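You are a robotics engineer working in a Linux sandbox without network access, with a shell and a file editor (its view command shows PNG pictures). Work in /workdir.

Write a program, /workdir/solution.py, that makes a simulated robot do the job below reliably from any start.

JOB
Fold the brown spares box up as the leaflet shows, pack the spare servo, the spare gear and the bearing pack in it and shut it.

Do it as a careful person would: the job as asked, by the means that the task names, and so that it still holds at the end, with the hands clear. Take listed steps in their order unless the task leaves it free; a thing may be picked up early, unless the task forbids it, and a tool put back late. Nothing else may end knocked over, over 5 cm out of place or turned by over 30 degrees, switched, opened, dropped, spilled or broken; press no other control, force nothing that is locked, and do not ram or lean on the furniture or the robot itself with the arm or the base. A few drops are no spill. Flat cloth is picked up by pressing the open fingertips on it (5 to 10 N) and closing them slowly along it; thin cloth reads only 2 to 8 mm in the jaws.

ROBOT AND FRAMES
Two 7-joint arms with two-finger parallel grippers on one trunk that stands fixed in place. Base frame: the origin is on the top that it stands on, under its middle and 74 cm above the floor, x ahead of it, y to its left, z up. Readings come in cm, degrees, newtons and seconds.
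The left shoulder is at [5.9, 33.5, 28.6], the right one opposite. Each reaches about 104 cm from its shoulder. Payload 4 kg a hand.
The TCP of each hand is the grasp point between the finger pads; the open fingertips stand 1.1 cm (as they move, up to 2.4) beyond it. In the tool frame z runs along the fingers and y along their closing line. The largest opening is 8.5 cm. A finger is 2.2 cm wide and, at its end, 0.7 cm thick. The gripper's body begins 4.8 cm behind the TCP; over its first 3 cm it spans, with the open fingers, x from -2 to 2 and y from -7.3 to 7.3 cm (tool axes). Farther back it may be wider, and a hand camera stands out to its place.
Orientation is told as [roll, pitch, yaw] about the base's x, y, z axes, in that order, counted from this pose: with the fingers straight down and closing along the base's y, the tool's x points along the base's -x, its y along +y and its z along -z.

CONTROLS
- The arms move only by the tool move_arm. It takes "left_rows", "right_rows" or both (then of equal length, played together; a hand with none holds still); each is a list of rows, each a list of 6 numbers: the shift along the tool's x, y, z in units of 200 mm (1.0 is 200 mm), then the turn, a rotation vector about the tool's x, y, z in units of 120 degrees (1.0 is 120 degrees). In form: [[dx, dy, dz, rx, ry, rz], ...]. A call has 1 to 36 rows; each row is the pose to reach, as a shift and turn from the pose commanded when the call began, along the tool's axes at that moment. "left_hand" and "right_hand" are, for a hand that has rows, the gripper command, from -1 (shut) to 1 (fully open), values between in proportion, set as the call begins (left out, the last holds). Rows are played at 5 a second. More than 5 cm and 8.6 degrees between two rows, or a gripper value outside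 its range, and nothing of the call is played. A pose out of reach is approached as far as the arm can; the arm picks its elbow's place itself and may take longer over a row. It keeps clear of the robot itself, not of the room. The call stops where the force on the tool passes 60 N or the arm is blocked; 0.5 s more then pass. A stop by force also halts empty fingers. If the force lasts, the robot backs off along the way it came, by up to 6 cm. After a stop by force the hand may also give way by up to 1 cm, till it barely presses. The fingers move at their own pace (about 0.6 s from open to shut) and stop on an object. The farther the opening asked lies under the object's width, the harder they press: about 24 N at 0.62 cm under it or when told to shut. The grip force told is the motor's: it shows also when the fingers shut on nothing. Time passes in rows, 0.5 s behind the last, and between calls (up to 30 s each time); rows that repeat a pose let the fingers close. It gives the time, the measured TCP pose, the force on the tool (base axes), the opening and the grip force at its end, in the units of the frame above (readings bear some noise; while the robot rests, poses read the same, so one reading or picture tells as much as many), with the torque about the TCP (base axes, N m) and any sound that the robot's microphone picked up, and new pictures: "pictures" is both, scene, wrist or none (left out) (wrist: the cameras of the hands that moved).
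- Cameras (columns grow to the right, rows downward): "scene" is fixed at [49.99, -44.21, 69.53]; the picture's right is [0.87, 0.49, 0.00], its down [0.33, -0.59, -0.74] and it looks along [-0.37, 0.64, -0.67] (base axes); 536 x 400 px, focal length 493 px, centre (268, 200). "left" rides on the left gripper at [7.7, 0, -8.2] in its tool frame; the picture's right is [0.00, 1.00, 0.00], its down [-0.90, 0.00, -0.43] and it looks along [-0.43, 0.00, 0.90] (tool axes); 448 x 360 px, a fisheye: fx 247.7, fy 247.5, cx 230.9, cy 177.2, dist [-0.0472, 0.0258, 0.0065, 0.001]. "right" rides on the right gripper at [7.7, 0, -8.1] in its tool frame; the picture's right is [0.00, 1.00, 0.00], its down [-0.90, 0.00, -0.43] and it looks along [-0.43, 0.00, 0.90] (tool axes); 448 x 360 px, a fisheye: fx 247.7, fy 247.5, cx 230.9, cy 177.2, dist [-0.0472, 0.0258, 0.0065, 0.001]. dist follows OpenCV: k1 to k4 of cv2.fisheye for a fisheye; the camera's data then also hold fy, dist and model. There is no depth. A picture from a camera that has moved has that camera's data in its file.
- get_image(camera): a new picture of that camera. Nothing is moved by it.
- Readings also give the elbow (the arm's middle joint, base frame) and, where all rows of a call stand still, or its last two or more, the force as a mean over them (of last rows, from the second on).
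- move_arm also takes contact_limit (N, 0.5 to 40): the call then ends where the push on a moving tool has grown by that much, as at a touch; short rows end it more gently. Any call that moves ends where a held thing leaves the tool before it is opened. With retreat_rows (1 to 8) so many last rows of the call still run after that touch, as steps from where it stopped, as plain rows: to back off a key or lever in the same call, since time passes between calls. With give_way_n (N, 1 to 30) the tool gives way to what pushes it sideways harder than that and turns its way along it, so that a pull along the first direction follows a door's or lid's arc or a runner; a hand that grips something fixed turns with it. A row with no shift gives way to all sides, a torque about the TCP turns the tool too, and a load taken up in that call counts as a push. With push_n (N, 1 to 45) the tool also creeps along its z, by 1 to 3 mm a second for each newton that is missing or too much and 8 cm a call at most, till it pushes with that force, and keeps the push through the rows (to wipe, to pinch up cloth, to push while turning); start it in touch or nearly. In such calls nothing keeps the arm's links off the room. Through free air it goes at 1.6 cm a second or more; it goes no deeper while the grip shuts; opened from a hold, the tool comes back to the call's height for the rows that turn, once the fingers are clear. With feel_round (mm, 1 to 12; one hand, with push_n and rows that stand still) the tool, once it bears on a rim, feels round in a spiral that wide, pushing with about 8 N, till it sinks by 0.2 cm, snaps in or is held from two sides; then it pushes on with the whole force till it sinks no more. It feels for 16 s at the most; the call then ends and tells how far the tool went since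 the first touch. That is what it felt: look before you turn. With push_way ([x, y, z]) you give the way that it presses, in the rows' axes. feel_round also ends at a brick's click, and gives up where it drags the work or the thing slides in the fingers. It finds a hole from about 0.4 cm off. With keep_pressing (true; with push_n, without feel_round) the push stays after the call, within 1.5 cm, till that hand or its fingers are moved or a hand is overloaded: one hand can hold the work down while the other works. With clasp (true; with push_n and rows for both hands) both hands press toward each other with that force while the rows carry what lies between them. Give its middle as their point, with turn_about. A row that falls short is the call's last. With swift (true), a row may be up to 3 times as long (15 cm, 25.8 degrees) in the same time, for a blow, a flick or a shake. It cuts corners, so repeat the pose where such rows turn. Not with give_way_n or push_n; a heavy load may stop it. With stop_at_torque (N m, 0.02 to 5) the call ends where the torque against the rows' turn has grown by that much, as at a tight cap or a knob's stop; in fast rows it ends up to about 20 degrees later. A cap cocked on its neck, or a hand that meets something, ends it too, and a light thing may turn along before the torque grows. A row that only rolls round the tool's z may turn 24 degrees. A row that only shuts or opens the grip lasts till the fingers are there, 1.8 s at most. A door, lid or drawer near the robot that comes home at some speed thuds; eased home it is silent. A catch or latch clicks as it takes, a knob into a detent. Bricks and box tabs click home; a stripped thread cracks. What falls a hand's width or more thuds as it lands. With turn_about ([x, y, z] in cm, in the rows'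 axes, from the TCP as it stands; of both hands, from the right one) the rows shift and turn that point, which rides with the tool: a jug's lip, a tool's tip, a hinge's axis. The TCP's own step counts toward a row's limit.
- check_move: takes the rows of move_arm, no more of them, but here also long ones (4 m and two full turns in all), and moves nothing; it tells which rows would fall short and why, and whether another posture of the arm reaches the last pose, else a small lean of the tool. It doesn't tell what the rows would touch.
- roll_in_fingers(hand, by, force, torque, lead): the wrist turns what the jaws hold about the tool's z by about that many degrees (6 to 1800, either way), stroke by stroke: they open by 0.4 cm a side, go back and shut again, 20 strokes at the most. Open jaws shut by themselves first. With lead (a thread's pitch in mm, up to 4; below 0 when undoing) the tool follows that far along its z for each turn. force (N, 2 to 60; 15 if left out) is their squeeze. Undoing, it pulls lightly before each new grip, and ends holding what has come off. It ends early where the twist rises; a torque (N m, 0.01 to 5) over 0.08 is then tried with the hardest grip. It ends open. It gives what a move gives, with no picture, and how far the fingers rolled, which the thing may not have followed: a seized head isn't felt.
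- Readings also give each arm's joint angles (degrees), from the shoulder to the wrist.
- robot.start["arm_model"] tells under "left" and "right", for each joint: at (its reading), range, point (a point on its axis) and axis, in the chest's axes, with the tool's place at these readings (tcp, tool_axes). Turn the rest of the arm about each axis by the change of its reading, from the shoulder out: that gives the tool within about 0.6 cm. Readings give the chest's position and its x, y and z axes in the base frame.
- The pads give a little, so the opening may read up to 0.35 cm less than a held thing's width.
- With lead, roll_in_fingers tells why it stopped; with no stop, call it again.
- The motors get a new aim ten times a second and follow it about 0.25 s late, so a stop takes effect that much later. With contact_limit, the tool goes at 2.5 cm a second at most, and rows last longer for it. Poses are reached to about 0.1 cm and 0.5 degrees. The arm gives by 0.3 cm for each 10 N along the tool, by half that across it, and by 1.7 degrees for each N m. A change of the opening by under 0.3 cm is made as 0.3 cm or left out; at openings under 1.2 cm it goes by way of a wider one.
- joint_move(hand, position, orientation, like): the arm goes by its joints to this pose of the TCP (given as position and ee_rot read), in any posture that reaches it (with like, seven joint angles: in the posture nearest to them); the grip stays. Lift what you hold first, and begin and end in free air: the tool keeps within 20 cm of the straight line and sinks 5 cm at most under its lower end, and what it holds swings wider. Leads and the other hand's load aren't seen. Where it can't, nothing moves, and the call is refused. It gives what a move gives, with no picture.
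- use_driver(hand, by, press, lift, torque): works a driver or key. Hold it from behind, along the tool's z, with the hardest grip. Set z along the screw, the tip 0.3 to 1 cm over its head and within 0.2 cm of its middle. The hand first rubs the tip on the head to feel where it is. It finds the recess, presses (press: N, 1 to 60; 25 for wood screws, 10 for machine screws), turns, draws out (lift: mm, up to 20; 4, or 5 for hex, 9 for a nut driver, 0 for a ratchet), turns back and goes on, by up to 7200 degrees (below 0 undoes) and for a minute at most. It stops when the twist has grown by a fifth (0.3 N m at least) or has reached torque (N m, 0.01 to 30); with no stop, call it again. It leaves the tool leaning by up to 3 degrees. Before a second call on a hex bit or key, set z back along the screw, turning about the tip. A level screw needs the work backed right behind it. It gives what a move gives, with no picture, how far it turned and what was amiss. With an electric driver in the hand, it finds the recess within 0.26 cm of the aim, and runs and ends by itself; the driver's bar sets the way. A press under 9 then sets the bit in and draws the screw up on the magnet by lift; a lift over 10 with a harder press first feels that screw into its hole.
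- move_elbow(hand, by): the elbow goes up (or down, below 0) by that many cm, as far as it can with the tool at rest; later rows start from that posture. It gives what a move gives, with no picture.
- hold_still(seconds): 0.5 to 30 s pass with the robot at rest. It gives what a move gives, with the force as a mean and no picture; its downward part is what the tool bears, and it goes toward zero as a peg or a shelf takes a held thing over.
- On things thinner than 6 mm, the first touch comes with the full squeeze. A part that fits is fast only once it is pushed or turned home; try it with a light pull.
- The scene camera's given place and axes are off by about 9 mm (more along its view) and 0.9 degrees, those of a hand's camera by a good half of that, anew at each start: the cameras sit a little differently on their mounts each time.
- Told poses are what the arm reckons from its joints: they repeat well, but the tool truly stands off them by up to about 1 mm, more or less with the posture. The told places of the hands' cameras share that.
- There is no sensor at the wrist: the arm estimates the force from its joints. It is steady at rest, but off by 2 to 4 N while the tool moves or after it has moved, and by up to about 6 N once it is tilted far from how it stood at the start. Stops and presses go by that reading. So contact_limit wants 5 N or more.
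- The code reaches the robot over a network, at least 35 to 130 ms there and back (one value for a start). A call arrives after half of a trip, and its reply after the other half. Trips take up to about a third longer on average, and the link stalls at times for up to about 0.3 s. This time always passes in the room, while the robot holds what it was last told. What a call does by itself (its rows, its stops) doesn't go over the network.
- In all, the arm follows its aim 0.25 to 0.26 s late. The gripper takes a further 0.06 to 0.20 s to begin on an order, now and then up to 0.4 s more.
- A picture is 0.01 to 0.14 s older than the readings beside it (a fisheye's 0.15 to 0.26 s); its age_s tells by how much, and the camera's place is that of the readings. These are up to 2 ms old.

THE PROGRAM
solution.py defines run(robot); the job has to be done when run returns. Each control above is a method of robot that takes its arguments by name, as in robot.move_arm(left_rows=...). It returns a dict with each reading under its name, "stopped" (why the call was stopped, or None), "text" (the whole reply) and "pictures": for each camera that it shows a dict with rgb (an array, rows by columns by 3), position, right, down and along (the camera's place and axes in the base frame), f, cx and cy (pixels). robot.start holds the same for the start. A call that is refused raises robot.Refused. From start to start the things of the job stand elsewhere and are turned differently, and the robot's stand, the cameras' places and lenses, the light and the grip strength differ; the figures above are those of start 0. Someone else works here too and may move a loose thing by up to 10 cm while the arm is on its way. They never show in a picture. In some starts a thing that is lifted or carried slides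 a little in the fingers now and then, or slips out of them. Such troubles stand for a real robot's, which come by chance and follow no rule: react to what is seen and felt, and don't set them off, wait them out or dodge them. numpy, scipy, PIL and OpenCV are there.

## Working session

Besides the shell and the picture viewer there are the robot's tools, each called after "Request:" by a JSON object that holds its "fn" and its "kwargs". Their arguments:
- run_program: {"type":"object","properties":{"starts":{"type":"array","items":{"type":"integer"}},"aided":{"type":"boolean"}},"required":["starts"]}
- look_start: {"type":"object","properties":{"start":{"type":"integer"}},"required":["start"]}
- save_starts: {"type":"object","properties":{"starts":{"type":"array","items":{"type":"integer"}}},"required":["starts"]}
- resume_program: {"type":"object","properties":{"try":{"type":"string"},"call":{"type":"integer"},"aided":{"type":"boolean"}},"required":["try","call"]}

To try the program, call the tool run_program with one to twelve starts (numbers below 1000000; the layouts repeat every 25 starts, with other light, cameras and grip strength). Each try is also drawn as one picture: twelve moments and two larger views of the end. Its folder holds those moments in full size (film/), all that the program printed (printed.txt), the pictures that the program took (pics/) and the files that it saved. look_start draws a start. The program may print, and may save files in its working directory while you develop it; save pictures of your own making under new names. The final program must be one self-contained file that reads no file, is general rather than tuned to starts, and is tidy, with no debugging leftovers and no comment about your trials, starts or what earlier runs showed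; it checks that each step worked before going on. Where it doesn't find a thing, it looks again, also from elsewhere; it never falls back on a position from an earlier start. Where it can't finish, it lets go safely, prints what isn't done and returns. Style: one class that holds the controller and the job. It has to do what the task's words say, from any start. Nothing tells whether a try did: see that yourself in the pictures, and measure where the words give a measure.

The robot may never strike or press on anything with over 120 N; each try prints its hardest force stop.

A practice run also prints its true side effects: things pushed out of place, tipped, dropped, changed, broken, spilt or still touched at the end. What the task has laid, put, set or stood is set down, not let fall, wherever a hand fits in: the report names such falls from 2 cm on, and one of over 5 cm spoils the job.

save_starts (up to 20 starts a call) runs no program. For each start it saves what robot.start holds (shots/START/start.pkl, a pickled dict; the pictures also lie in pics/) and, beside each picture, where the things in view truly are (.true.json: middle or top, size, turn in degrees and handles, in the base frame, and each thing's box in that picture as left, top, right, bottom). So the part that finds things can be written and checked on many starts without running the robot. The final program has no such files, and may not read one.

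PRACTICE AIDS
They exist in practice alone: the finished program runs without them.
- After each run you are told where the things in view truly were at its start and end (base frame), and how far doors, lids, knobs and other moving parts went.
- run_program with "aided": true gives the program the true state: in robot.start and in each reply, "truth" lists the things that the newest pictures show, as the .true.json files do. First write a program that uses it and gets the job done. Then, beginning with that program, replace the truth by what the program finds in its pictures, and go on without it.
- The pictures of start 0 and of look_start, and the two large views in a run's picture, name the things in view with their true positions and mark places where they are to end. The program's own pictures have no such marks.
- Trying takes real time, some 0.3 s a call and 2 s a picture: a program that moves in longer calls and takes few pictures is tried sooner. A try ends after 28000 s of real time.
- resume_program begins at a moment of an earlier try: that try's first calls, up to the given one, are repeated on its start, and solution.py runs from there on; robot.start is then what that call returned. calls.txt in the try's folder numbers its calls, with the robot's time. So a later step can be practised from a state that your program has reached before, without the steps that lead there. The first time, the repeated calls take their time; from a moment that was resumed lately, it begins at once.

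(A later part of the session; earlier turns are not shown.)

Request:
{"fn": "run_program", "kwargs": {"starts": [201,202,205,206,210,211,214,216,218,220,223,208], "aided": true}}

```text
start 201: the program ran to its end; ended at 1422 s after 783 calls; force stops 0; side effects: none; picture: runs/105_start201/film.png
truly, at the start (base frame, cm): brown spares box middle [15.4, -15.1, 0.2], turned 167.0 degrees; spare servo middle [4.7, 15.0, 1.0], turned 163.0 degrees; brown spares box inside top [15.4, -15.2, 0.3], turned 167.0 degrees; spare gear middle [18.8, 12.7, 1.0], turned 46.0 degrees; bearing pack middle [18.5, -58.9, 1.1], turned -152.0 degrees; box leaflet middle [46.6, -17.8, 13.3], turned -85.0 degrees; brown spares box left lid wing middle [21.8, -36.9, 0.2], turned to 0.0 degrees (shut 90.0, open 0.0); brown spares box left back ear middle [25.0, -27.5, 0.2], turned to 0.0 degrees (shut 90.0, open 0.0); brown spares box lid flap middle [9.1, -43.1, 0.2], turned to 0.0 degrees (shut 90.0, open 0.0); brown spares box lid middle [11.1, -34.2, 0.2], turned to 0.0 degrees (shut 90.0, open 0.0); brown spares box back wall middle [13.2, -24.9, 0.2], turned to -0.0 degrees (shut 90.0, open 0.0); brown spares box left side middle [27.2, -17.7, 0.2], turned to 0.0 degrees (shut 90.0, open 0.0); brown spares box left front ear middle [29.4, -7.7, 0.2], turned to -0.0 degrees (shut 90.0, open 0.0); brown spares box right lid wing middle [0.3, -32.1, 0.2], turned to 0.0 degrees (shut 90.0, open 0.0)
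truly, at the end (base frame, cm): box leaflet middle [46.6, -17.8, 13.3], turned -85.0 degrees
truly, parts that move: brown spares box left lid wing turns from 90 (shut) to 0 (open) degrees: 0 at the start, 0 to 154.8 on the way, 91.9 at the end; brown spares box left back ear turns from 90 (shut) to 0 (open) degrees: 0 at the start, -6.7 to 157.5 on the way, 89.4 at the end; brown spares box lid flap turns from 90 (shut) to 0 (open) degrees: 0 at the start, 0 to 97.1 on the way, 85 at the end; brown spares box lid turns from 90 (shut) to 0 (open) degrees: 0 at the start, -0.2 to 94.6 on the way, 94.6 at the end; brown spares box back wall turns from 90 (shut) to 0 (open) degrees: -0 at the start, -0.2 to 90.6 on the way, 87.5 at the end; brown spares box left side turns from 90 (shut) to 0 (open) degrees: 0 at the start, 0 to 137.8 on the way, 89.6 at the end; brown spares box left front ear turns from 90 (shut) to 0 (open) degrees: -0 at the start, -6.7 to 157.9 on the way, 89.6 at the end; brown spares box right lid wing turns from 90 (shut) to 0 (open) degrees: 0 at the start, 0 to 158.1 on the way, 93.8 at the end
FINISHED

start 202: the program ran to its end; ended at 1354 s after 774 calls; force stops 0; side effects: none; picture: runs/105_start202/film.png
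truly, at the start (base frame, cm): brown spares box middle [16.3, 16.1, 0.2], turned 176.0 degrees; spare servo middle [15.5, 42.8, 1.0], turned -163.0 degrees; brown spares box inside top [16.2, 15.9, 0.3], turned 176.0 degrees; spare gear middle [7.9, 56.5, 1.0], turned -140.0 degrees; bearing pack middle [16.5, -24.0, 1.1], turned -45.0 degrees; box leaflet middle [43.7, 15.3, 13.3], turned -103.0 degrees; brown spares box left back ear middle [27.6, 5.3, 0.2], turned to 0.0 degrees (shut 90.0, open 0.0); brown spares box left lid wing middle [26.0, -4.5, 0.2], turned to 0.0 degrees (shut 90.0, open 0.0); brown spares box left side middle [28.3, 15.3, 0.2], turned to 0.0 degrees (shut 90.0, open 0.0); brown spares box back wall middle [15.6, 6.0, 0.2], turned to -0.0 degrees (shut 90.0, open 0.0); brown spares box lid middle [15.0, -3.5, 0.2], turned to 0.0 degrees (shut 90.0, open 0.0); brown spares box lid flap middle [14.4, -12.6, 0.2], turned to 0.0 degrees (shut 90.0, open 0.0); brown spares box left front ear middle [28.9, 25.5, 0.2], turned to -0.0 degrees (shut 90.0, open 0.0); brown spares box front wall middle [16.9, 26.1, 0.2], turned to -0.0 degrees (shut 90.0, open 0.0); brown spares box right lid wing middle [4.0, -3.1, 0.2], turned to 0.0 degrees (shut 90.0, open 0.0); brown spares box right back ear middle [3.6, 6.8, 0.2], turned to 0.0 degrees (shut 90.0, open 0.0)
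truly, at the end (base frame, cm): box leaflet middle [43.7, 15.3, 13.3], turned -103.0 degrees
truly, parts that move: brown spares box left back ear turns from 90 (shut) to 0 (open) degrees: 0 at the start, -13.7 to 152.2 on the way, 89.4 at the end; brown spares box left lid wing turns from 90 (shut) to 0 (open) degrees: 0 at the start, 0 to 158.5 on the way, 94.1 at the end; brown spares box left side turns from 90 (shut) to 0 (open) degrees: 0 at the start, 0 to 141.1 on the way, 89.7 at the end; brown spares box back wall turns from 90 (shut) to 0 (open) degrees: -0 at the start, -0.2 to 90.5 on the way, 87.5 at the end; brown spares box lid turns from 90 (shut) to 0 (open) degrees: 0 at the start, -0.2 to 94.6 on the way, 94.6 at the end; brown spares box lid flap turns from 90 (shut) to 0 (open) degrees: 0 at the start, 0 to 98.9 on the way, 84.9 at the end; brown spares box left front ear turns from 90 (shut) to 0 (open) degrees: -0 at the start, -13.8 to 159.2 on the way, 89.6 at the end; brown spares box front wall turns from 90 (shut) to 0 (open) degrees: -0 at the start, -0.2 to 91.3 on the way, 89.5 at the end
FINISHED

start 205: the program ran to its end; ended at 1451 s after 834 calls; force stops 0; side effects: none; picture: runs/105_start205/film.png
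truly, at the start (base frame, cm): brown spares box middle [20.2, -8.5, 0.2], turned 166.0 degrees; spare servo middle [33.0, 15.0, 1.0], turned -37.0 degrees; brown spares box inside top [20.1, -8.6, 0.3], turned 166.0 degrees; spare gear middle [11.2, 24.6, 1.0], turned 98.0 degrees; bearing pack middle [23.4, -55.9, 1.1], turned 122.0 degrees; brown spares box left front ear middle [34.3, -1.4, 0.2], turned to -0.0 degrees (shut 90.0, open 0.0); box leaflet middle [50.0, -18.7, 13.3], turned -93.0 degrees; brown spares box left side middle [31.9, -11.4, 0.2], turned to 0.0 degrees (shut 90.0, open 0.0); brown spares box inner wall middle [23.9, 6.6, 0.2], turned to 0.0 degrees (shut 90.0, open 0.0); brown spares box left lid wing middle [26.1, -30.5, 0.2], turned to 0.0 degrees (shut 90.0, open 0.0); brown spares box wall top middle [23.2, 4.0, 0.2], turned to -0.0 degrees (shut 90.0, open 0.0); brown spares box front wall middle [22.6, 1.3, 0.2], turned to -0.0 degrees (shut 90.0, open 0.0); brown spares box left back ear middle [29.4, -21.1, 0.2], turned to 0.0 degrees (shut 90.0, open 0.0); brown spares box lid middle [15.4, -27.5, 0.2], turned to 0.0 degrees (shut 90.0, open 0.0); brown spares box lid flap middle [13.2, -36.4, 0.2], turned to 0.0 degrees (shut 90.0, open 0.0); brown spares box back wall middle [17.7, -18.3, 0.2], turned to -0.0 degrees (shut 90.0, open 0.0)
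truly, at the end (base frame, cm): brown spares box inside top [36.7, 27.7, 0.3], turned -179.0 degrees; box leaflet middle [50.0, -18.7, 13.3], turned -93.0 degrees
truly, parts that move: brown spares box left front ear turns from 90 (shut) to 0 (open) degrees: -0 at the start, -10 to 156.8 on the way, 89.6 at the end; brown spares box left side turns from 90 (shut) to 0 (open) degrees: 0 at the start, 0 to 139.3 on the way, 90 at the end; brown spares box inner wall turns from 90 (shut) to 0 (open) degrees: 0 at the start, -1.5 to 125.3 on the way, 98.1 at the end; brown spares box left lid wing turns from 90 (shut) to 0 (open) degrees: 0 at the start, 0 to 156.7 on the way, 93 at the end; brown spares box wall top turns from 90 (shut) to 0 (open) degrees: -0 at the start, -0 to 86.5 on the way, 82.4 at the end; brown spares box front wall turns from 90 (shut) to 0 (open) degrees: -0 at the start, -0.1 to 92.1 on the way, 89.5 at the end; brown spares box left back ear turns from 90 (shut) to 0 (open) degrees: 0 at the start, -10 to 157.6 on the way, 89.4 at the end; brown spares box lid turns from 90 (shut) to 0 (open) degrees: 0 at the start, -0.3 to 94.6 on the way, 94.6 at the end
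FINISHED

start 206: the program ran to its end; ended at 1367 s after 789 calls; force stops 0; side effects: none; picture: runs/105_start206/film.png
truly, at the start (base frame, cm): brown spares box middle [8.8, -17.6, 0.2], turned 168.0 degrees; spare servo middle [24.5, 16.8, 1.0], turned 75.0 degrees; bearing pack middle [21.6, -44.3, 1.1], turned -123.0 degrees; box leaflet middle [43.7, -11.5, 13.3], turned -75.0 degrees; brown spares box left front ear middle [22.8, -10.2, 0.2], turned to -0.0 degrees (shut 90.0, open 0.0)
truly, at the end (base frame, cm): brown spares box inside top [27.6, 22.9, 0.3], turned -43.0 degrees; box leaflet middle [43.7, -11.5, 13.3], turned -75.0 degrees
truly, parts that move: brown spares box left front ear turns from 90 (shut) to 0 (open) degrees: -0 at the start, -14 to 156.6 on the way, 89.6 at the end; brown spares box inner wall turns from 90 (shut) to 0 (open) degrees: 0 at the start, 0 to 125.6 on the way, 96.1 at the end; brown spares box wall top turns from 90 (shut) to 0 (open) degrees: -0 at the start, -0.8 to 87.4 on the way, 83.1 at the end; brown spares box front wall turns from 90 (shut) to 0 (open) degrees: -0 at the start, -0.6 to 91.6 on the way, 89.4 at the end; brown spares box right front ear turns from 90 (shut) to 0 (open) degrees: -0 at the start, -19.1 to 161.2 on the way, 89.6 at the end; brown spares box left side turns from 90 (shut) to 0 (open) degrees: 0 at the start, 0 to 141.2 on the way, 89.6 at the end; brown spares box right side turns from 90 (shut) to 0 (open) degrees: 0 at the start, 0 to 142.9 on the way, 89.6 at the end; brown spares box left lid wing turns from 90 (shut) to 0 (open) degrees: 0 at the start, 0 to 157.8 on the way, 93.8 at the end
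FINISHED

start 210: the program ran to its end; ended at 1296 s after 717 calls; force stops 0; side effects: none; picture: runs/105_start210/film.png
truly, at the start (base frame, cm): brown spares box middle [5.9, -13.8, 0.2], turned -178.0 degrees; spare servo middle [0.0, 17.6, 1.0], turned 65.0 degrees; brown spares box inside top [5.9, -14.0, 0.3], turned -178.0 degrees; bearing pack middle [20.2, -61.3, 1.1], turned -19.0 degrees; box leaflet middle [39.0, -23.3, 13.3], turned -107.0 degrees; brown spares box left lid wing middle [17.6, -33.4, 0.2], turned to 0.0 degrees (shut 90.0, open 0.0); brown spares box left back ear middle [18.3, -23.5, 0.2], turned to 0.0 degrees (shut 90.0, open 0.0)
truly, at the end (base frame, cm): brown spares box inside top [29.9, 26.8, 0.3], turned -178.0 degrees; box leaflet middle [39.0, -23.3, 13.3], turned -107.0 degrees
truly, parts that move: brown spares box left lid wing turns from 90 (shut) to 0 (open) degrees: 0 at the start, 0 to 158.6 on the way, 94.3 at the end; brown spares box left back ear turns from 90 (shut) to 0 (open) degrees: 0 at the start, -12.6 to 155.2 on the way, 89.4 at the end; brown spares box inner wall turns from 90 (shut) to 0 (open) degrees: 0 at the start, 0 to 126 on the way, 99.7 at the end; brown spares box wall top turns from 90 (shut) to 0 (open) degrees: -0 at the start, -0 to 81.9 on the way, 79.5 at the end; brown spares box front wall turns from 90 (shut) to 0 (open) degrees: -0 at the start, -0 to 92.3 on the way, 89.5 at the end; brown spares box left front ear turns from 90 (shut) to 0 (open) degrees: -0 at the start, -12.6 to 160.3 on the way, 89.6 at the end; brown spares box right front ear turns from 90 (shut) to 0 (open) degrees: -0 at the start, -5 to 157.5 on the way, 89.6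 at the end; brown spares box left side turns from 90 (shut) to 0 (open) degrees: 0 at the start, 0 to 140.6 on the way, 89.7 at the end
FINISHED

start 211: the program ran to its end; ended at 1323 s after 773 calls; force stops 0; side effects: none; picture: runs/105_start211/film.png
truly, at the start (base frame, cm): brown spares box middle [8.7, 15.9, 0.2], turned -171.0 degrees; spare servo middle [32.0, 42.5, 1.0], turned 50.0 degrees; brown spares box inside top [8.7, 15.7, 0.3], turned -171.0 degrees; spare gear middle [22.0, 40.2, 1.0], turned 1.0 degrees; bearing pack middle [13.0, -21.7, 1.1], turned 163.0 degrees; box leaflet middle [43.5, 1.6, 13.3], turned -103.0 degrees; brown spares box left lid wing middle [22.7, -2.1, 0.2], turned to 0.0 degrees (shut 90.0, open 0.0); brown spares box left back ear middle [22.1, 7.8, 0.2], turned to 0.0 degrees (shut 90.0, open 0.0); brown spares box left side middle [20.6, 17.7, 0.2], turned to 0.0 degrees (shut 90.0, open 0.0); brown spares box lid middle [11.7, -3.5, 0.2], turned to 0.0 degrees (shut 90.0, open 0.0); brown spares box back wall middle [10.2, 5.9, 0.2], turned to -0.0 degrees (shut 90.0, open 0.0); brown spares box lid flap middle [13.1, -12.5, 0.2], turned to 0.0 degrees (shut 90.0, open 0.0); brown spares box left front ear middle [19.0, 27.8, 0.2], turned to -0.0 degrees (shut 90.0, open 0.0); brown spares box right lid wing middle [0.9, -5.5, 0.2], turned to 0.0 degrees (shut 90.0, open 0.0)
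truly, at the end (base frame, cm): brown spares box inside top [27.2, 25.8, 0.3], turned -23.0 degrees; box leaflet middle [43.5, 1.6, 13.3], turned -103.0 degrees
truly, parts that move: brown spares box left lid wing turns from 90 (shut) to 0 (open) degrees: 0 at the start, 0 to 156 on the way, 92.7 at the end; brown spares box left back ear turns from 90 (shut) to 0 (open) degrees: 0 at the start, -4.4 to 152 on the way, 89.6 at the end; brown spares box left side turns from 90 (shut) to 0 (open) degrees: 0 at the start, 0 to 136.6 on the way, 89.6 at the end; brown spares box lid turns from 90 (shut) to 0 (open) degrees: 0 at the start, -0.6 to 94.5 on the way, 94.5 at the end; brown spares box back wall turns from 90 (shut) to 0 (open) degrees: -0 at the start, -0.2 to 90.5 on the way, 87.5 at the end; brown spares box lid flap turns from 90 (shut) to 0 (open) degrees: 0 at the start, 0 to 102.9 on the way, 85.2 at the end; brown spares box left front ear turns from 90 (shut) to 0 (open) degrees: -0 at the start, -4.4 to 158 on the way, 89.6 at the end; brown spares box right lid wing turns from 90 (shut) to 0 (open) degrees: 0 at the start, 0 to 157.4 on the way, 93.5 at the end
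FINISHED

start 214: the program ran to its end; ended at 1185 s after 701 calls; force stops 0; side effects: none; picture: runs/105_start214/film.png
truly, at the start (base frame, cm): brown spares box middle [26.5, 35.7, 0.2], turned 123.0 degrees; spare servo middle [47.8, 50.7, 1.0], turned 21.0 degrees; brown spares box inside top [26.4, 35.6, 0.3], turned 123.0 degrees; spare gear middle [25.0, 57.5, 1.0], turned -45.0 degrees; bearing pack middle [3.2, -9.8, 1.1], turned 153.0 degrees; box leaflet middle [31.8, 1.8, 13.3], turned -149.0 degrees; brown spares box inner wall middle [39.6, 44.1, 0.2], turned to 0.0 degrees (shut 90.0, open 0.0); brown spares box right front ear middle [28.7, 51.4, 0.2], turned to -0.0 degrees (shut 90.0, open 0.0); brown spares box wall top middle [37.3, 42.6, 0.2], turned to -0.0 degrees (shut 90.0, open 0.0); brown spares box left back ear middle [24.6, 20.2, 0.2], turned to 0.0 degrees (shut 90.0, open 0.0); brown spares box left side middle [33.0, 25.6, 0.2], turned to 0.0 degrees (shut 90.0, open 0.0); brown spares box front wall middle [35.0, 41.1, 0.2], turned to -0.0 degrees (shut 90.0, open 0.0); brown spares box left lid wing middle [15.7, 15.7, 0.2], turned to 0.0 degrees (shut 90.0, open 0.0); brown spares box left front ear middle [41.7, 31.1, 0.2], turned to -0.0 degrees (shut 90.0, open 0.0); brown spares box right side middle [20.0, 45.9, 0.2], turned to 0.0 degrees (shut 90.0, open 0.0); brown spares box back wall middle [18.1, 30.3, 0.2], turned to -0.0 degrees (shut 90.0, open 0.0)
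truly, at the end (base frame, cm): brown spares box inside top [27.1, 28.2, 0.3], turned -42.0 degrees; box leaflet middle [31.8, 1.8, 13.3], turned -149.0 degrees; brown spares box right side middle [34.1, 21.6, 2.6], turned to 89.6 degrees (shut 90.0, open 0.0); brown spares box wall top middle [22.0, 22.7, 5.0], turned to 81.1 degrees (shut 90.0, open 0.0); brown spares box right lid wing middle [34.0, 22.3, 2.9], turned to 94.3 degrees (shut 90.0, open 0.0)
truly, parts that move: brown spares box inner wall turns from 90 (shut) to 0 (open) degrees: 0 at the start, 0 to 124.9 on the way, 98.4 at the end; brown spares box right front ear turns from 90 (shut) to 0 (open) degrees: -0 at the start, -10 to 153.6 on the way, 89.6 at the end; brown spares box wall top turns from 90 (shut) to 0 (open) degrees: -0 at the start, -1.6 to 84.8 on the way, 81.1 at the end; brown spares box left back ear turns from 90 (shut) to 0 (open) degrees: 0 at the start, -12 to 155.5 on the way, 89.5 at the end; brown spares box left side turns from 90 (shut) to 0 (open) degrees: 0 at the start, 0 to 140.3 on the way, 89.6 at the end; brown spares box front wall turns from 90 (shut) to 0 (open) degrees: -0 at the start, -0 to 91.4 on the way, 89.5 at the end; brown spares box left lid wing turns from 90 (shut) to 0 (open) degrees: 0 at the start, 0 to 156.9 on the way, 93.1 at the end; brown spares box left front ear turns from 90 (shut) to 0 (open) degrees: -0 at the start, -12 to 159.1 on the way, 89.6 at the end
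FINISHED

start 216: the program ran to its end; ended at 1133 s after 681 calls; force stops 0; side effects: none; picture: runs/105_start216/film.png
truly, at the start (base frame, cm): brown spares box middle [27.2, 38.5, 0.2], turned 151.0 degrees; spare servo middle [31.5, 63.1, 1.0], turned 170.0 degrees; brown spares box inside top [27.1, 38.4, 0.3], turned 151.0 degrees; spare gear middle [46.9, 57.7, 1.0], turned -30.0 degrees; bearing pack middle [12.6, 7.8, 1.1], turned 143.0 degrees; box leaflet middle [31.6, -3.4, 13.3], turned -150.0 degrees; brown spares box inner wall middle [34.8, 52.0, 0.2], turned to 0.0 degrees (shut 90.0, open 0.0); brown spares box wall top middle [33.5, 49.7, 0.2], turned to -0.0 degrees (shut 90.0, open 0.0); brown spares box front wall middle [32.1, 47.3, 0.2], turned to -0.0 degrees (shut 90.0, open 0.0); brown spares box left front ear middle [42.7, 41.6, 0.2], turned to -0.0 degrees (shut 90.0, open 0.0); brown spares box left lid wing middle [27.1, 15.7, 0.2], turned to 0.0 degrees (shut 90.0, open 0.0); brown spares box right front ear middle [21.7, 53.3, 0.2], turned to -0.0 degrees (shut 90.0, open 0.0); brown spares box left back ear middle [32.8, 23.9, 0.2], turned to 0.0 degrees (shut 90.0, open 0.0); brown spares box left side middle [37.7, 32.6, 0.2], turned to 0.0 degrees (shut 90.0, open 0.0); brown spares box lid flap middle [13.2, 13.4, 0.2], turned to 0.0 degrees (shut 90.0, open 0.0); brown spares box lid middle [17.6, 21.4, 0.2], turned to 0.0 degrees (shut 90.0, open 0.0)
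truly, at the end (base frame, cm): brown spares box middle [27.8, 24.4, 0.2], turned -44.0 degrees; spare servo middle [38.2, 70.4, 1.0], turned -119.0 degrees; brown spares box inside top [27.9, 24.6, 0.3], turned -44.0 degrees; spare gear middle [50.2, 62.1, 1.0], turned -29.0 degrees; bearing pack middle [-5.9, 14.1, 1.1], turned 120.0 degrees; brown spares box wall top middle [22.7, 19.2, 5.0], turned to 89.5 degrees (shut 90.0, open 0.0); brown spares box inner wall middle [22.9, 19.5, 2.6], turned to 89.6 degrees (shut 90.0, open 0.0); brown spares box front wall middle [22.4, 19.0, 2.6], turned to 89.4 degrees (shut 90.0, open 0.0); brown spares box right front ear middle [27.5, 14.5, 2.5], turned to 89.6 degrees (shut 90.0, open 0.0); brown spares box left side middle [20.9, 31.2, 2.6], turned to 90.2 degrees (shut 90.0, open 0.0); brown spares box right side middle [34.7, 17.7, 2.6], turned to 90.3 degrees (shut 90.0, open 0.0); brown spares box left back ear middle [27.9, 34.5, 2.5], turned to 90.9 degrees (shut 90.0, open 0.0); brown spares box right back ear middle [37.9, 24.8, 2.5], turned to 90.9 degrees (shut 90.0, open 0.0); brown spares box back wall middle [34.5, 31.3, 1.6], turned to 35.7 degrees (shut 90.0, open 0.0); brown spares box lid middle [39.6, 36.4, 7.8], turned to 7.1 degrees (shut 90.0, open 0.0); brown spares box left lid wing middle [32.4, 42.1, 9.4], turned to 95.0 degrees (shut 90.0, open 0.0)
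truly, parts that move: brown spares box inner wall turns from 90 (shut) to 0 (open) degrees: 0 at the start, 0 to 135.3 on the way, 89.6 at the end; brown spares box wall top turns from 90 (shut) to 0 (open) degrees: -0 at the start, -1.3 to 92 on the way, 89.5 at the end; brown spares box front wall turns from 90 (shut) to 0 (open) degrees: -0 at the start, -0 to 93.4 on the way, 89.4 at the end; brown spares box left front ear turns from 90 (shut) to 0 (open) degrees: -0 at the start, -3.4 to 157.5 on the way, 89.6 at the end; brown spares box left lid wing turns from 90 (shut) to 0 (open) degrees: 0 at the start, 0 to 158.6 on the way, 95 at the end; brown spares box right front ear turns from 90 (shut) to 0 (open) degrees: -0 at the start, -9.1 to 157.6 on the way, 89.6 at the end; brown spares box left back ear turns from 90 (shut) to 0 (open) degrees: 0 at the start, -3.3 to 153.5 on the way, 90.9 at the end; brown spares box left side turns from 90 (shut) to 0 (open) degrees: 0 at the start, 0 to 135.3 on the way, 90.2 at the end
UNFINISHED Unfinished('the right arm was stopped on its way (stopped in row 4 (right hand): the arm was blocked (upper arm on something outside); the commanded pose is now the measured one)') 681 ['do_steps:2142', 'pack:1889', 'carry:1844', 'make_room:1382', 'park:1376', 'stand_off:1368', 'travel:13

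start 218: the program ran to its end; ended at 1284 s after 760 calls; force stops 0; side effects: none; picture: runs/105_start218/film.png
truly, at the start (base frame, cm): brown spares box middle [17.4, -12.8, 0.2], turned 167.0 degrees; spare servo middle [9.2, 10.8, 1.0], turned 89.0 degrees; brown spares box inside top [17.4, -12.9, 0.3], turned 167.0 degrees; spare gear middle [14.6, 21.1, 1.0], turned 44.0 degrees; bearing pack middle [18.1, -49.3, 1.1], turned -10.0 degrees; box leaflet middle [44.3, -25.4, 13.3], turned -98.0 degrees; brown spares box left front ear middle [31.5, -5.5, 0.2], turned to -0.0 degrees (shut 90.0, open 0.0); brown spares box left lid wing middle [23.7, -34.7, 0.2], turned to 0.0 degrees (shut 90.0, open 0.0); brown spares box left side middle [29.2, -15.5, 0.2], turned to 0.0 degrees (shut 90.0, open 0.0); brown spares box left back ear middle [26.9, -25.3, 0.2], turned to 0.0 degrees (shut 90.0, open 0.0)
truly, at the end (base frame, cm): brown spares box middle [29.8, 8.4, 0.2], turned -44.0 degrees; brown spares box inside top [30.0, 8.6, 0.3], turned -44.0 degrees; box leaflet middle [46.3, -25.9, 13.3], turned -103.0 degrees
truly, parts that move: brown spares box left front ear turns from 90 (shut) to 0 (open) degrees: -0 at the start, -9.2 to 156.9 on the way, 89.6 at the end; brown spares box left lid wing turns from 90 (shut) to 0 (open) degrees: 0 at the start, 0 to 157.8 on the way, 93.7 at the end; brown spares box left side turns from 90 (shut) to 0 (open) degrees: 0 at the start, 0 to 138.9 on the way, 89.6 at the end; brown spares box left back ear turns from 90 (shut) to 0 (open) degrees: 0 at the start, -9.2 to 155.7 on the way, 89.4 at the end; brown spares box right front ear turns from 90 (shut) to 0 (open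) degrees: -0 at the start, -7.2 to 164.4 on the way, 89.6 at the end; brown spares box inner wall turns from 90 (shut) to 0 (open) degrees: 0 at the start, 0 to 132.2 on the way, 97.1 at the end; brown spares box wall top turns from 90 (shut) to 0 (open) degrees: -0 at the start, -0.9 to 88.9 on the way, 83.2 at the end; brown spares box front wall turns from 90 (shut) to 0 (open) degrees: -0 at the start, -0 to 92.9 on the way, 89.5 at the end
FINISHED

start 220: the program ran to its end; ended at 1391 s after 745 calls; force stops 0; side effects: none; picture: runs/105_start220/film.png
truly, at the start (base frame, cm): brown spares box middle [12.4, -14.9, 0.2], turned 177.0 degrees; spare servo middle [15.3, 21.7, 1.0], turned 127.0 degrees; brown spares box inside top [12.4, -15.1, 0.3], turned 177.0 degrees; spare gear middle [1.0, 9.4, 1.0], turned 35.0 degrees; bearing pack middle [16.9, -56.8, 1.1], turned 1.0 degrees; box leaflet middle [41.6, -22.0, 13.3], turned -103.0 degrees; brown spares box left front ear middle [25.1, -5.4, 0.2], turned to -0.0 degrees (shut 90.0, open 0.0); brown spares box left side middle [24.5, -15.6, 0.2], turned to 0.0 degrees (shut 90.0, open 0.0); brown spares box wall top middle [13.2, -2.2, 0.2], turned to -0.0 degrees (shut 90.0, open 0.0); brown spares box front wall middle [13.0, -4.9, 0.2], turned to -0.0 degrees (shut 90.0, open 0.0); brown spares box inner wall middle [13.3, 0.5, 0.2], turned to 0.0 degrees (shut 90.0, open 0.0); brown spares box left back ear middle [23.9, -25.6, 0.2], turned to 0.0 degrees (shut 90.0, open 0.0); brown spares box back wall middle [11.9, -25.0, 0.2], turned to -0.0 degrees (shut 90.0, open 0.0); brown spares box left lid wing middle [22.3, -35.5, 0.2], turned to 0.0 degrees (shut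 90.0, open 0.0); brown spares box right front ear middle [1.0, -4.0, 0.2], turned to -0.0 degrees (shut 90.0, open 0.0)
truly, at the end (base frame, cm): brown spares box middle [36.5, 28.1, 0.2], turned 118.0 degrees; brown spares box inside top [36.4, 28.1, 0.3], turned 118.0 degrees; box leaflet middle [41.6, -22.0, 13.3], turned -103.0 degrees
truly, parts that move: brown spares box left front ear turns from 90 (shut) to 0 (open) degrees: -0 at the start, -10.7 to 153.7 on the way, 89.7 at the end; brown spares box left side turns from 90 (shut) to 0 (open) degrees: 0 at the start, 0 to 139.7 on the way, 89.6 at the end; brown spares box wall top turns from 90 (shut) to 0 (open) degrees: -0 at the start, -0 to 81.1 on the way, 79.2 at the end; brown spares box front wall turns from 90 (shut) to 0 (open) degrees: -0 at the start, -0 to 92.3 on the way, 89.6 at the end; brown spares box inner wall turns from 90 (shut) to 0 (open) degrees: 0 at the start, -1.7 to 124.3 on the way, 100.5 at the end; brown spares box left back ear turns from 90 (shut) to 0 (open) degrees: 0 at the start, -10.7 to 154.3 on the way, 89.4 at the end; brown spares box back wall turns from 90 (shut) to 0 (open) degrees: -0 at the start, -0.2 to 90.5 on the way, 87.5 at the end; brown spares box left lid wing turns from 90 (shut) to 0 (open) degrees: 0 at the start, 0 to 156.7 on the way, 93.2 at the end
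FINISHED

start 223: the program ran to its end; ended at 1266 s after 754 calls; force stops 0; side effects: none; picture: runs/105_start223/film.png
truly, at the start (base frame, cm): brown spares box middle [10.7, 16.8, 0.2], turned -165.0 degrees; spare servo middle [17.4, 42.6, 1.0], turned 40.0 degrees; brown spares box inside top [10.8, 16.7, 0.3], turned -165.0 degrees; spare gear middle [15.3, 54.2, 1.0], turned 120.0 degrees; bearing pack middle [25.0, -17.1, 1.1], turned 173.0 degrees; box leaflet middle [41.9, 5.5, 13.3], turned -88.0 degrees; brown spares box left lid wing middle [26.7, 0.6, 0.2], turned to 0.0 degrees (shut 90.0, open 0.0); brown spares box left back ear middle [25.0, 10.4, 0.2], turned to 0.0 degrees (shut 90.0, open 0.0); brown spares box lid middle [15.9, -2.1, 0.2], turned to 0.0 degrees (shut 90.0, open 0.0); brown spares box lid flap middle [18.4, -10.9, 0.2], turned to 0.0 degrees (shut 90.0, open 0.0); brown spares box left side middle [22.4, 20.0, 0.2], turned to 0.0 degrees (shut 90.0, open 0.0); brown spares box back wall middle [13.4, 7.1, 0.2], turned to -0.0 degrees (shut 90.0, open 0.0); brown spares box right lid wing middle [5.4, -5.3, 0.2], turned to 0.0 degrees (shut 90.0, open 0.0); brown spares box left front ear middle [19.6, 29.9, 0.2], turned to -0.0 degrees (shut 90.0, open 0.0)
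truly, at the end (base frame, cm): brown spares box inside top [26.1, -25.7, 0.3], turned -135.0 degrees; box leaflet middle [41.9, 5.5, 13.3], turned -88.0 degrees
truly, parts that move: brown spares box left lid wing turns from 90 (shut) to 0 (open) degrees: 0 at the start, 0 to 158.5 on the way, 94.1 at the end; brown spares box left back ear turns from 90 (shut) to 0 (open) degrees: 0 at the start, -13.9 to 153.8 on the way, 89.4 at the end; brown spares box lid turns from 90 (shut) to 0 (open) degrees: 0 at the start, -0.3 to 94.6 on the way, 94.6 at the end; brown spares box lid flap turns from 90 (shut) to 0 (open) degrees: 0 at the start, 0 to 100.5 on the way, 84.9 at the end; brown spares box left side turns from 90 (shut) to 0 (open) degrees: 0 at the start, 0 to 141.2 on the way, 89.6 at the end; brown spares box back wall turns from 90 (shut) to 0 (open) degrees: -0 at the start, -0.2 to 90.5 on the way, 87.5 at the end; brown spares box right lid wing turns from 90 (shut) to 0 (open) degrees: 0 at the start, 0 to 156 on the way, 92.6 at the end; brown spares box left front ear turns from 90 (shut) to 0 (open) degrees: -0 at the start, -13.9 to 160.2 on the way, 89.6 at the end
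FINISHED

start 208: the program ran to its end; ended at 1186 s after 646 calls; force stops 0; side effects: none; picture: runs/105_start208/film.png
truly, at the start (base frame, cm): brown spares box middle [25.0, 13.7, 0.2], turned 1.0 degrees; spare servo middle [29.3, -24.5, 1.0], turned -69.0 degrees; brown spares box inside top [25.0, 13.9, 0.3], turned 1.0 degrees; spare gear middle [24.6, -12.7, 1.0], turned 172.0 degrees; bearing pack middle [21.1, 67.6, 1.1], turned -98.0 degrees; brown spares box right front ear middle [37.3, 3.8, 0.2], turned to -0.0 degrees (shut 90.0, open 0.0); brown spares box right side middle [37.0, 14.0, 0.2], turned to 0.0 degrees (shut 90.0, open 0.0); brown spares box front wall middle [25.2, 3.6, 0.2], turned to -0.0 degrees (shut 90.0, open 0.0); brown spares box wall top middle [25.3, 0.9, 0.2], turned to -0.0 degrees (shut 90.0, open 0.0); brown spares box inner wall middle [25.4, -1.8, 0.2], turned to 0.0 degrees (shut 90.0, open 0.0); brown spares box right lid wing middle [35.5, 33.9, 0.2], turned to 0.0 degrees (shut 90.0, open 0.0); brown spares box right back ear middle [36.8, 24.0, 0.2], turned to 0.0 degrees (shut 90.0, open 0.0); brown spares box lid flap middle [24.3, 42.4, 0.2], turned to 0.0 degrees (shut 90.0, open 0.0); brown spares box back wall middle [24.7, 23.8, 0.2], turned to -0.0 degrees (shut 90.0, open 0.0); brown spares box lid middle [24.5, 33.3, 0.2], turned to 0.0 degrees (shut 90.0, open 0.0); brown spares box left front ear middle [13.2, 3.2, 0.2], turned to -0.0 degrees (shut 90.0, open 0.0)
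truly, at the end (base frame, cm): 
truly, parts that move: brown spares box right front ear turns from 90 (shut) to 0 (open) degrees: -0 at the start, -17.4 to 164.9 on the way, 89.6 at the end; brown spares box right side turns from 90 (shut) to 0 (open) degrees: 0 at the start, 0 to 142.3 on the way, 89.6 at the end; brown spares box front wall turns from 90 (shut) to 0 (open) degrees: -0 at the start, -0.9 to 91.7 on the way, 89.5 at the end; brown spares box wall top turns from 90 (shut) to 0 (open) degrees: -0 at the start, -2 to 83.6 on the way, 80.6 at the end; brown spares box inner wall turns from 90 (shut) to 0 (open) degrees: 0 at the start, 0 to 125.6 on the way, 98.4 at the end; brown spares box right lid wing turns from 90 (shut) to 0 (open) degrees: 0 at the start, 0 to 162.3 on the way, 96.4 at the end; brown spares box right back ear turns from 90 (shut) to 0 (open) degrees: 0 at the start, -17.4 to 157.3 on the way, 89.6 at the end; brown spares box lid flap turns from 90 (shut) to 0 (open) degrees: 0 at the start, 0 to 96.2 on the way, 85 at the end
FINISHED
```

```bash
cd /workdir && grep -E "STOP|FAILED|UNFIN|unwind|unlikely|took|calibrate|seek|nudge|close" runs/105*/log.txt | cut -c1-230 | head -50; tail -25 runs/105_start216/log.txt | cut -c1-260
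```

```text
runs/105_start201/log.txt:    433 STOP stopped in row 3 (right hand): the arm was blocked; the commanded pose is now the measured one
runs/105_start201/log.txt:  NOTE seek 686 spare gear
runs/105_start202/log.txt:  NOTE close ['left', 'right', 'scene']
runs/105_start202/log.txt:    677 STOP stopped in row 2 (left hand): the held thing left the tool; the commanded pose is now the measured one
runs/105_start205/log.txt:    399 STOP stopped in row 9 (right hand): the arm was blocked (hand on something outside); the commanded pose is now the measured one
runs/105_start205/log.txt:    400 STOP stopped in row 1 (right hand): the arm was blocked (hand on something outside); the commanded pose is now the measured one
runs/105_start205/log.txt:    401 STOP stopped in row 1 (right hand): the arm was blocked (hand on something outside); the commanded pose is now the measured one
runs/105_start205/log.txt:  NOTE unlikely
runs/105_start205/log.txt:  NOTE close ['right', 'right', 'scene']
runs/105_start205/log.txt:  NOTE unlikely
runs/105_start205/log.txt:  FAILED front wall
runs/105_start205/log.txt:    440 STOP stopped in row 3 (right hand): the arm was blocked (hand on something outside); the commanded pose is now the measured one
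runs/105_start205/log.txt:    441 STOP stopped in row 2 (right hand): the arm was blocked (hand on something outside); the commanded pose is now the measured one
runs/105_start205/log.txt:  NOTE unlikely
runs/105_start205/log.txt:  NOTE close ['right', 'right', 'scene']
runs/105_start205/log.txt:  NOTE unlikely
runs/105_start205/log.txt:  FAILED front wall
runs/105_start205/log.txt:  NOTE unwind 495 left [-81.6, -9.5, -148.0, 120.5, 33.8, 61.5, -27.2] [ 74.8   7.9   0.  121.3  36.4  66.8 -36.1]
runs/105_start206/log.txt:    22 STOP stopped in row 2 (right hand): the held thing left the tool; the commanded pose is now the measured one
runs/105_start206/log.txt:  NOTE look took 8 calls
runs/105_start208/log.txt:    533 STOP stopped in row 2 (left hand): the held thing left the tool; the commanded pose is now the measured one
runs/105_start210/log.txt:  NOTE seek 633 spare servo
runs/105_start214/log.txt:  NOTE look took 10 calls
runs/105_start214/log.txt:  NOTE look took 10 calls
runs/105_start216/log.txt:    59 STOP stopped in row 4 (right hand): the held thing left the tool; the commanded pose is now the measured one
runs/105_start216/log.txt:  NOTE seek 72 bearing pack
runs/105_start216/log.txt:  NOTE close ['left', 'left', 'scene']
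runs/105_start216/log.txt:  FAILED right lid wing
runs/105_start216/log.txt:    677 STOP stopped in row 3 (right hand): the arm was blocked (upper arm on something outside); the commanded pose is now the measured one
runs/105_start216/log.txt:    681 STOP stopped in row 4 (right hand): the arm was blocked (upper arm on something outside); the commanded pose is now the measured one
runs/105_start216/log.txt:UNFINISHED Unfinished('the right arm was stopped on its way (stopped in row 4 (right hand): the arm was blocked (upper arm on something outside); the commanded pose is now the measured one)') 681 ['do_ste
runs/105_start218/log.txt:  NOTE seek 634 spare servo
runs/105_start218/log.txt:    647 STOP stopped in row 2 (right hand): the held thing left the tool; the commanded pose is now the measured one
runs/105_start220/log.txt:  NOTE unwind 403 right [131.5, 34.4, 80.3, 111.6, -44.2, 32.4, 101.2] [ 78.4  16.5   0.  110.   40.7  30.4  23.2]
runs/105_start220/log.txt:  NOTE look took 8 calls
runs/105_start223/log.txt:  NOTE unwind 128 left [-20.7, -9.6, -145.2, 120.4, 17.0, 78.9, 34.0] [133.2   7.7   0.  121.2  17.6  81.7  24.3]
  by right x -1.0 0.0 0.0 z 0.0 0.4 -0.9 hold -4.5 22.4 3.0 z -0.0 -0.6 -0.8
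  hold [-0.01, 0.02] [-1.7 -2.6 37.8] 
  edge True -0.13 lag 1.56 z -0.12 F 11.5 1.9 
  look 574 [ 27.5  23.8 -45. ] err [0.09, -0.06, 0.67]  {'iw': (72, 89), 'wt': (39, 90), 'rlw': (28, 31)}
  NOTE close ['left', 'left', 'scene']
  look 586 [ 27.5  23.8 -45. ] err [-0.01, -0.04, 0.61]  {'iw': (72, 89), 'wt': (39, 90), 'rlw': (26, 31)}
  FAILED right lid wing
== 586 right lid wing t=943
  by right x 1.0 -0.0 -0.0 z 0.0 0.4 -0.9 hold -3.8 24.0 2.9 z 0.3 -0.0 -0.9
  hold [-0.01, -0.02] [-2.4 -3.9 39.1] 
  look 615 [ 27.6  23.9 -45. ] err [-0.05, -0.06, 0.14]  {'iw': (72, 89), 'wt': (39, 90), 'rlw': (95, 93)}
== 615 left lid wing t=1003
  by left x -1.0 -0.0 -0.0 z 0.0 -0.2 -1.0 hold 3.6 17.4 2.9 z -0.2 0.2 -0.9
  hold [-0.16, 0.52] [  1.3 -13.2  36.6] 
  edge True 0.02 lag 0.58 z -0.03 F 13.8 3.6 
  look 648 [ 27.8  24.2 -45. ] err [-0.08, -0.01, -0.01]  {'iw': (72, 90), 'wt': (39, 90), 'llw': (92, 95)}
== 648 back wall t=1061
  by left x 0.0 1.0 0.0 z 0.0 0.0 -1.0 hold 1.0 -1.0 2.9 z -0.4 0.4 -0.8
  hold [-0.03, 0.08] [  3.4 -12.2  37.7] 
  look 676 [ 27.8  24.4 -44. ] err [-0.03, -0.12, -0.41]  {'iw': (72, 90), 'wt': (39, 90), 'lid': (2, 7), 'bw': (39, 36)}
== 676 pack spare servo
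    677 STOP stopped in row 3 (right hand): the arm was blocked (upper arm on something outside); the commanded pose is now the measured one
    681 STOP stopped in row 4 (right hand): the arm was blocked (upper arm on something outside); the commanded pose is now the measured one
UNFINISHED Unfinished('the right arm was stopped on its way (stopped in row 4 (right hand): the arm was blocked (upper arm on something outside); the commanded pose is now the measured one)') 681 ['do_steps:2142', 'pack:1889', 'carry:1844', 'make_room:1382', '
t=1132 calls=681 real=909
```

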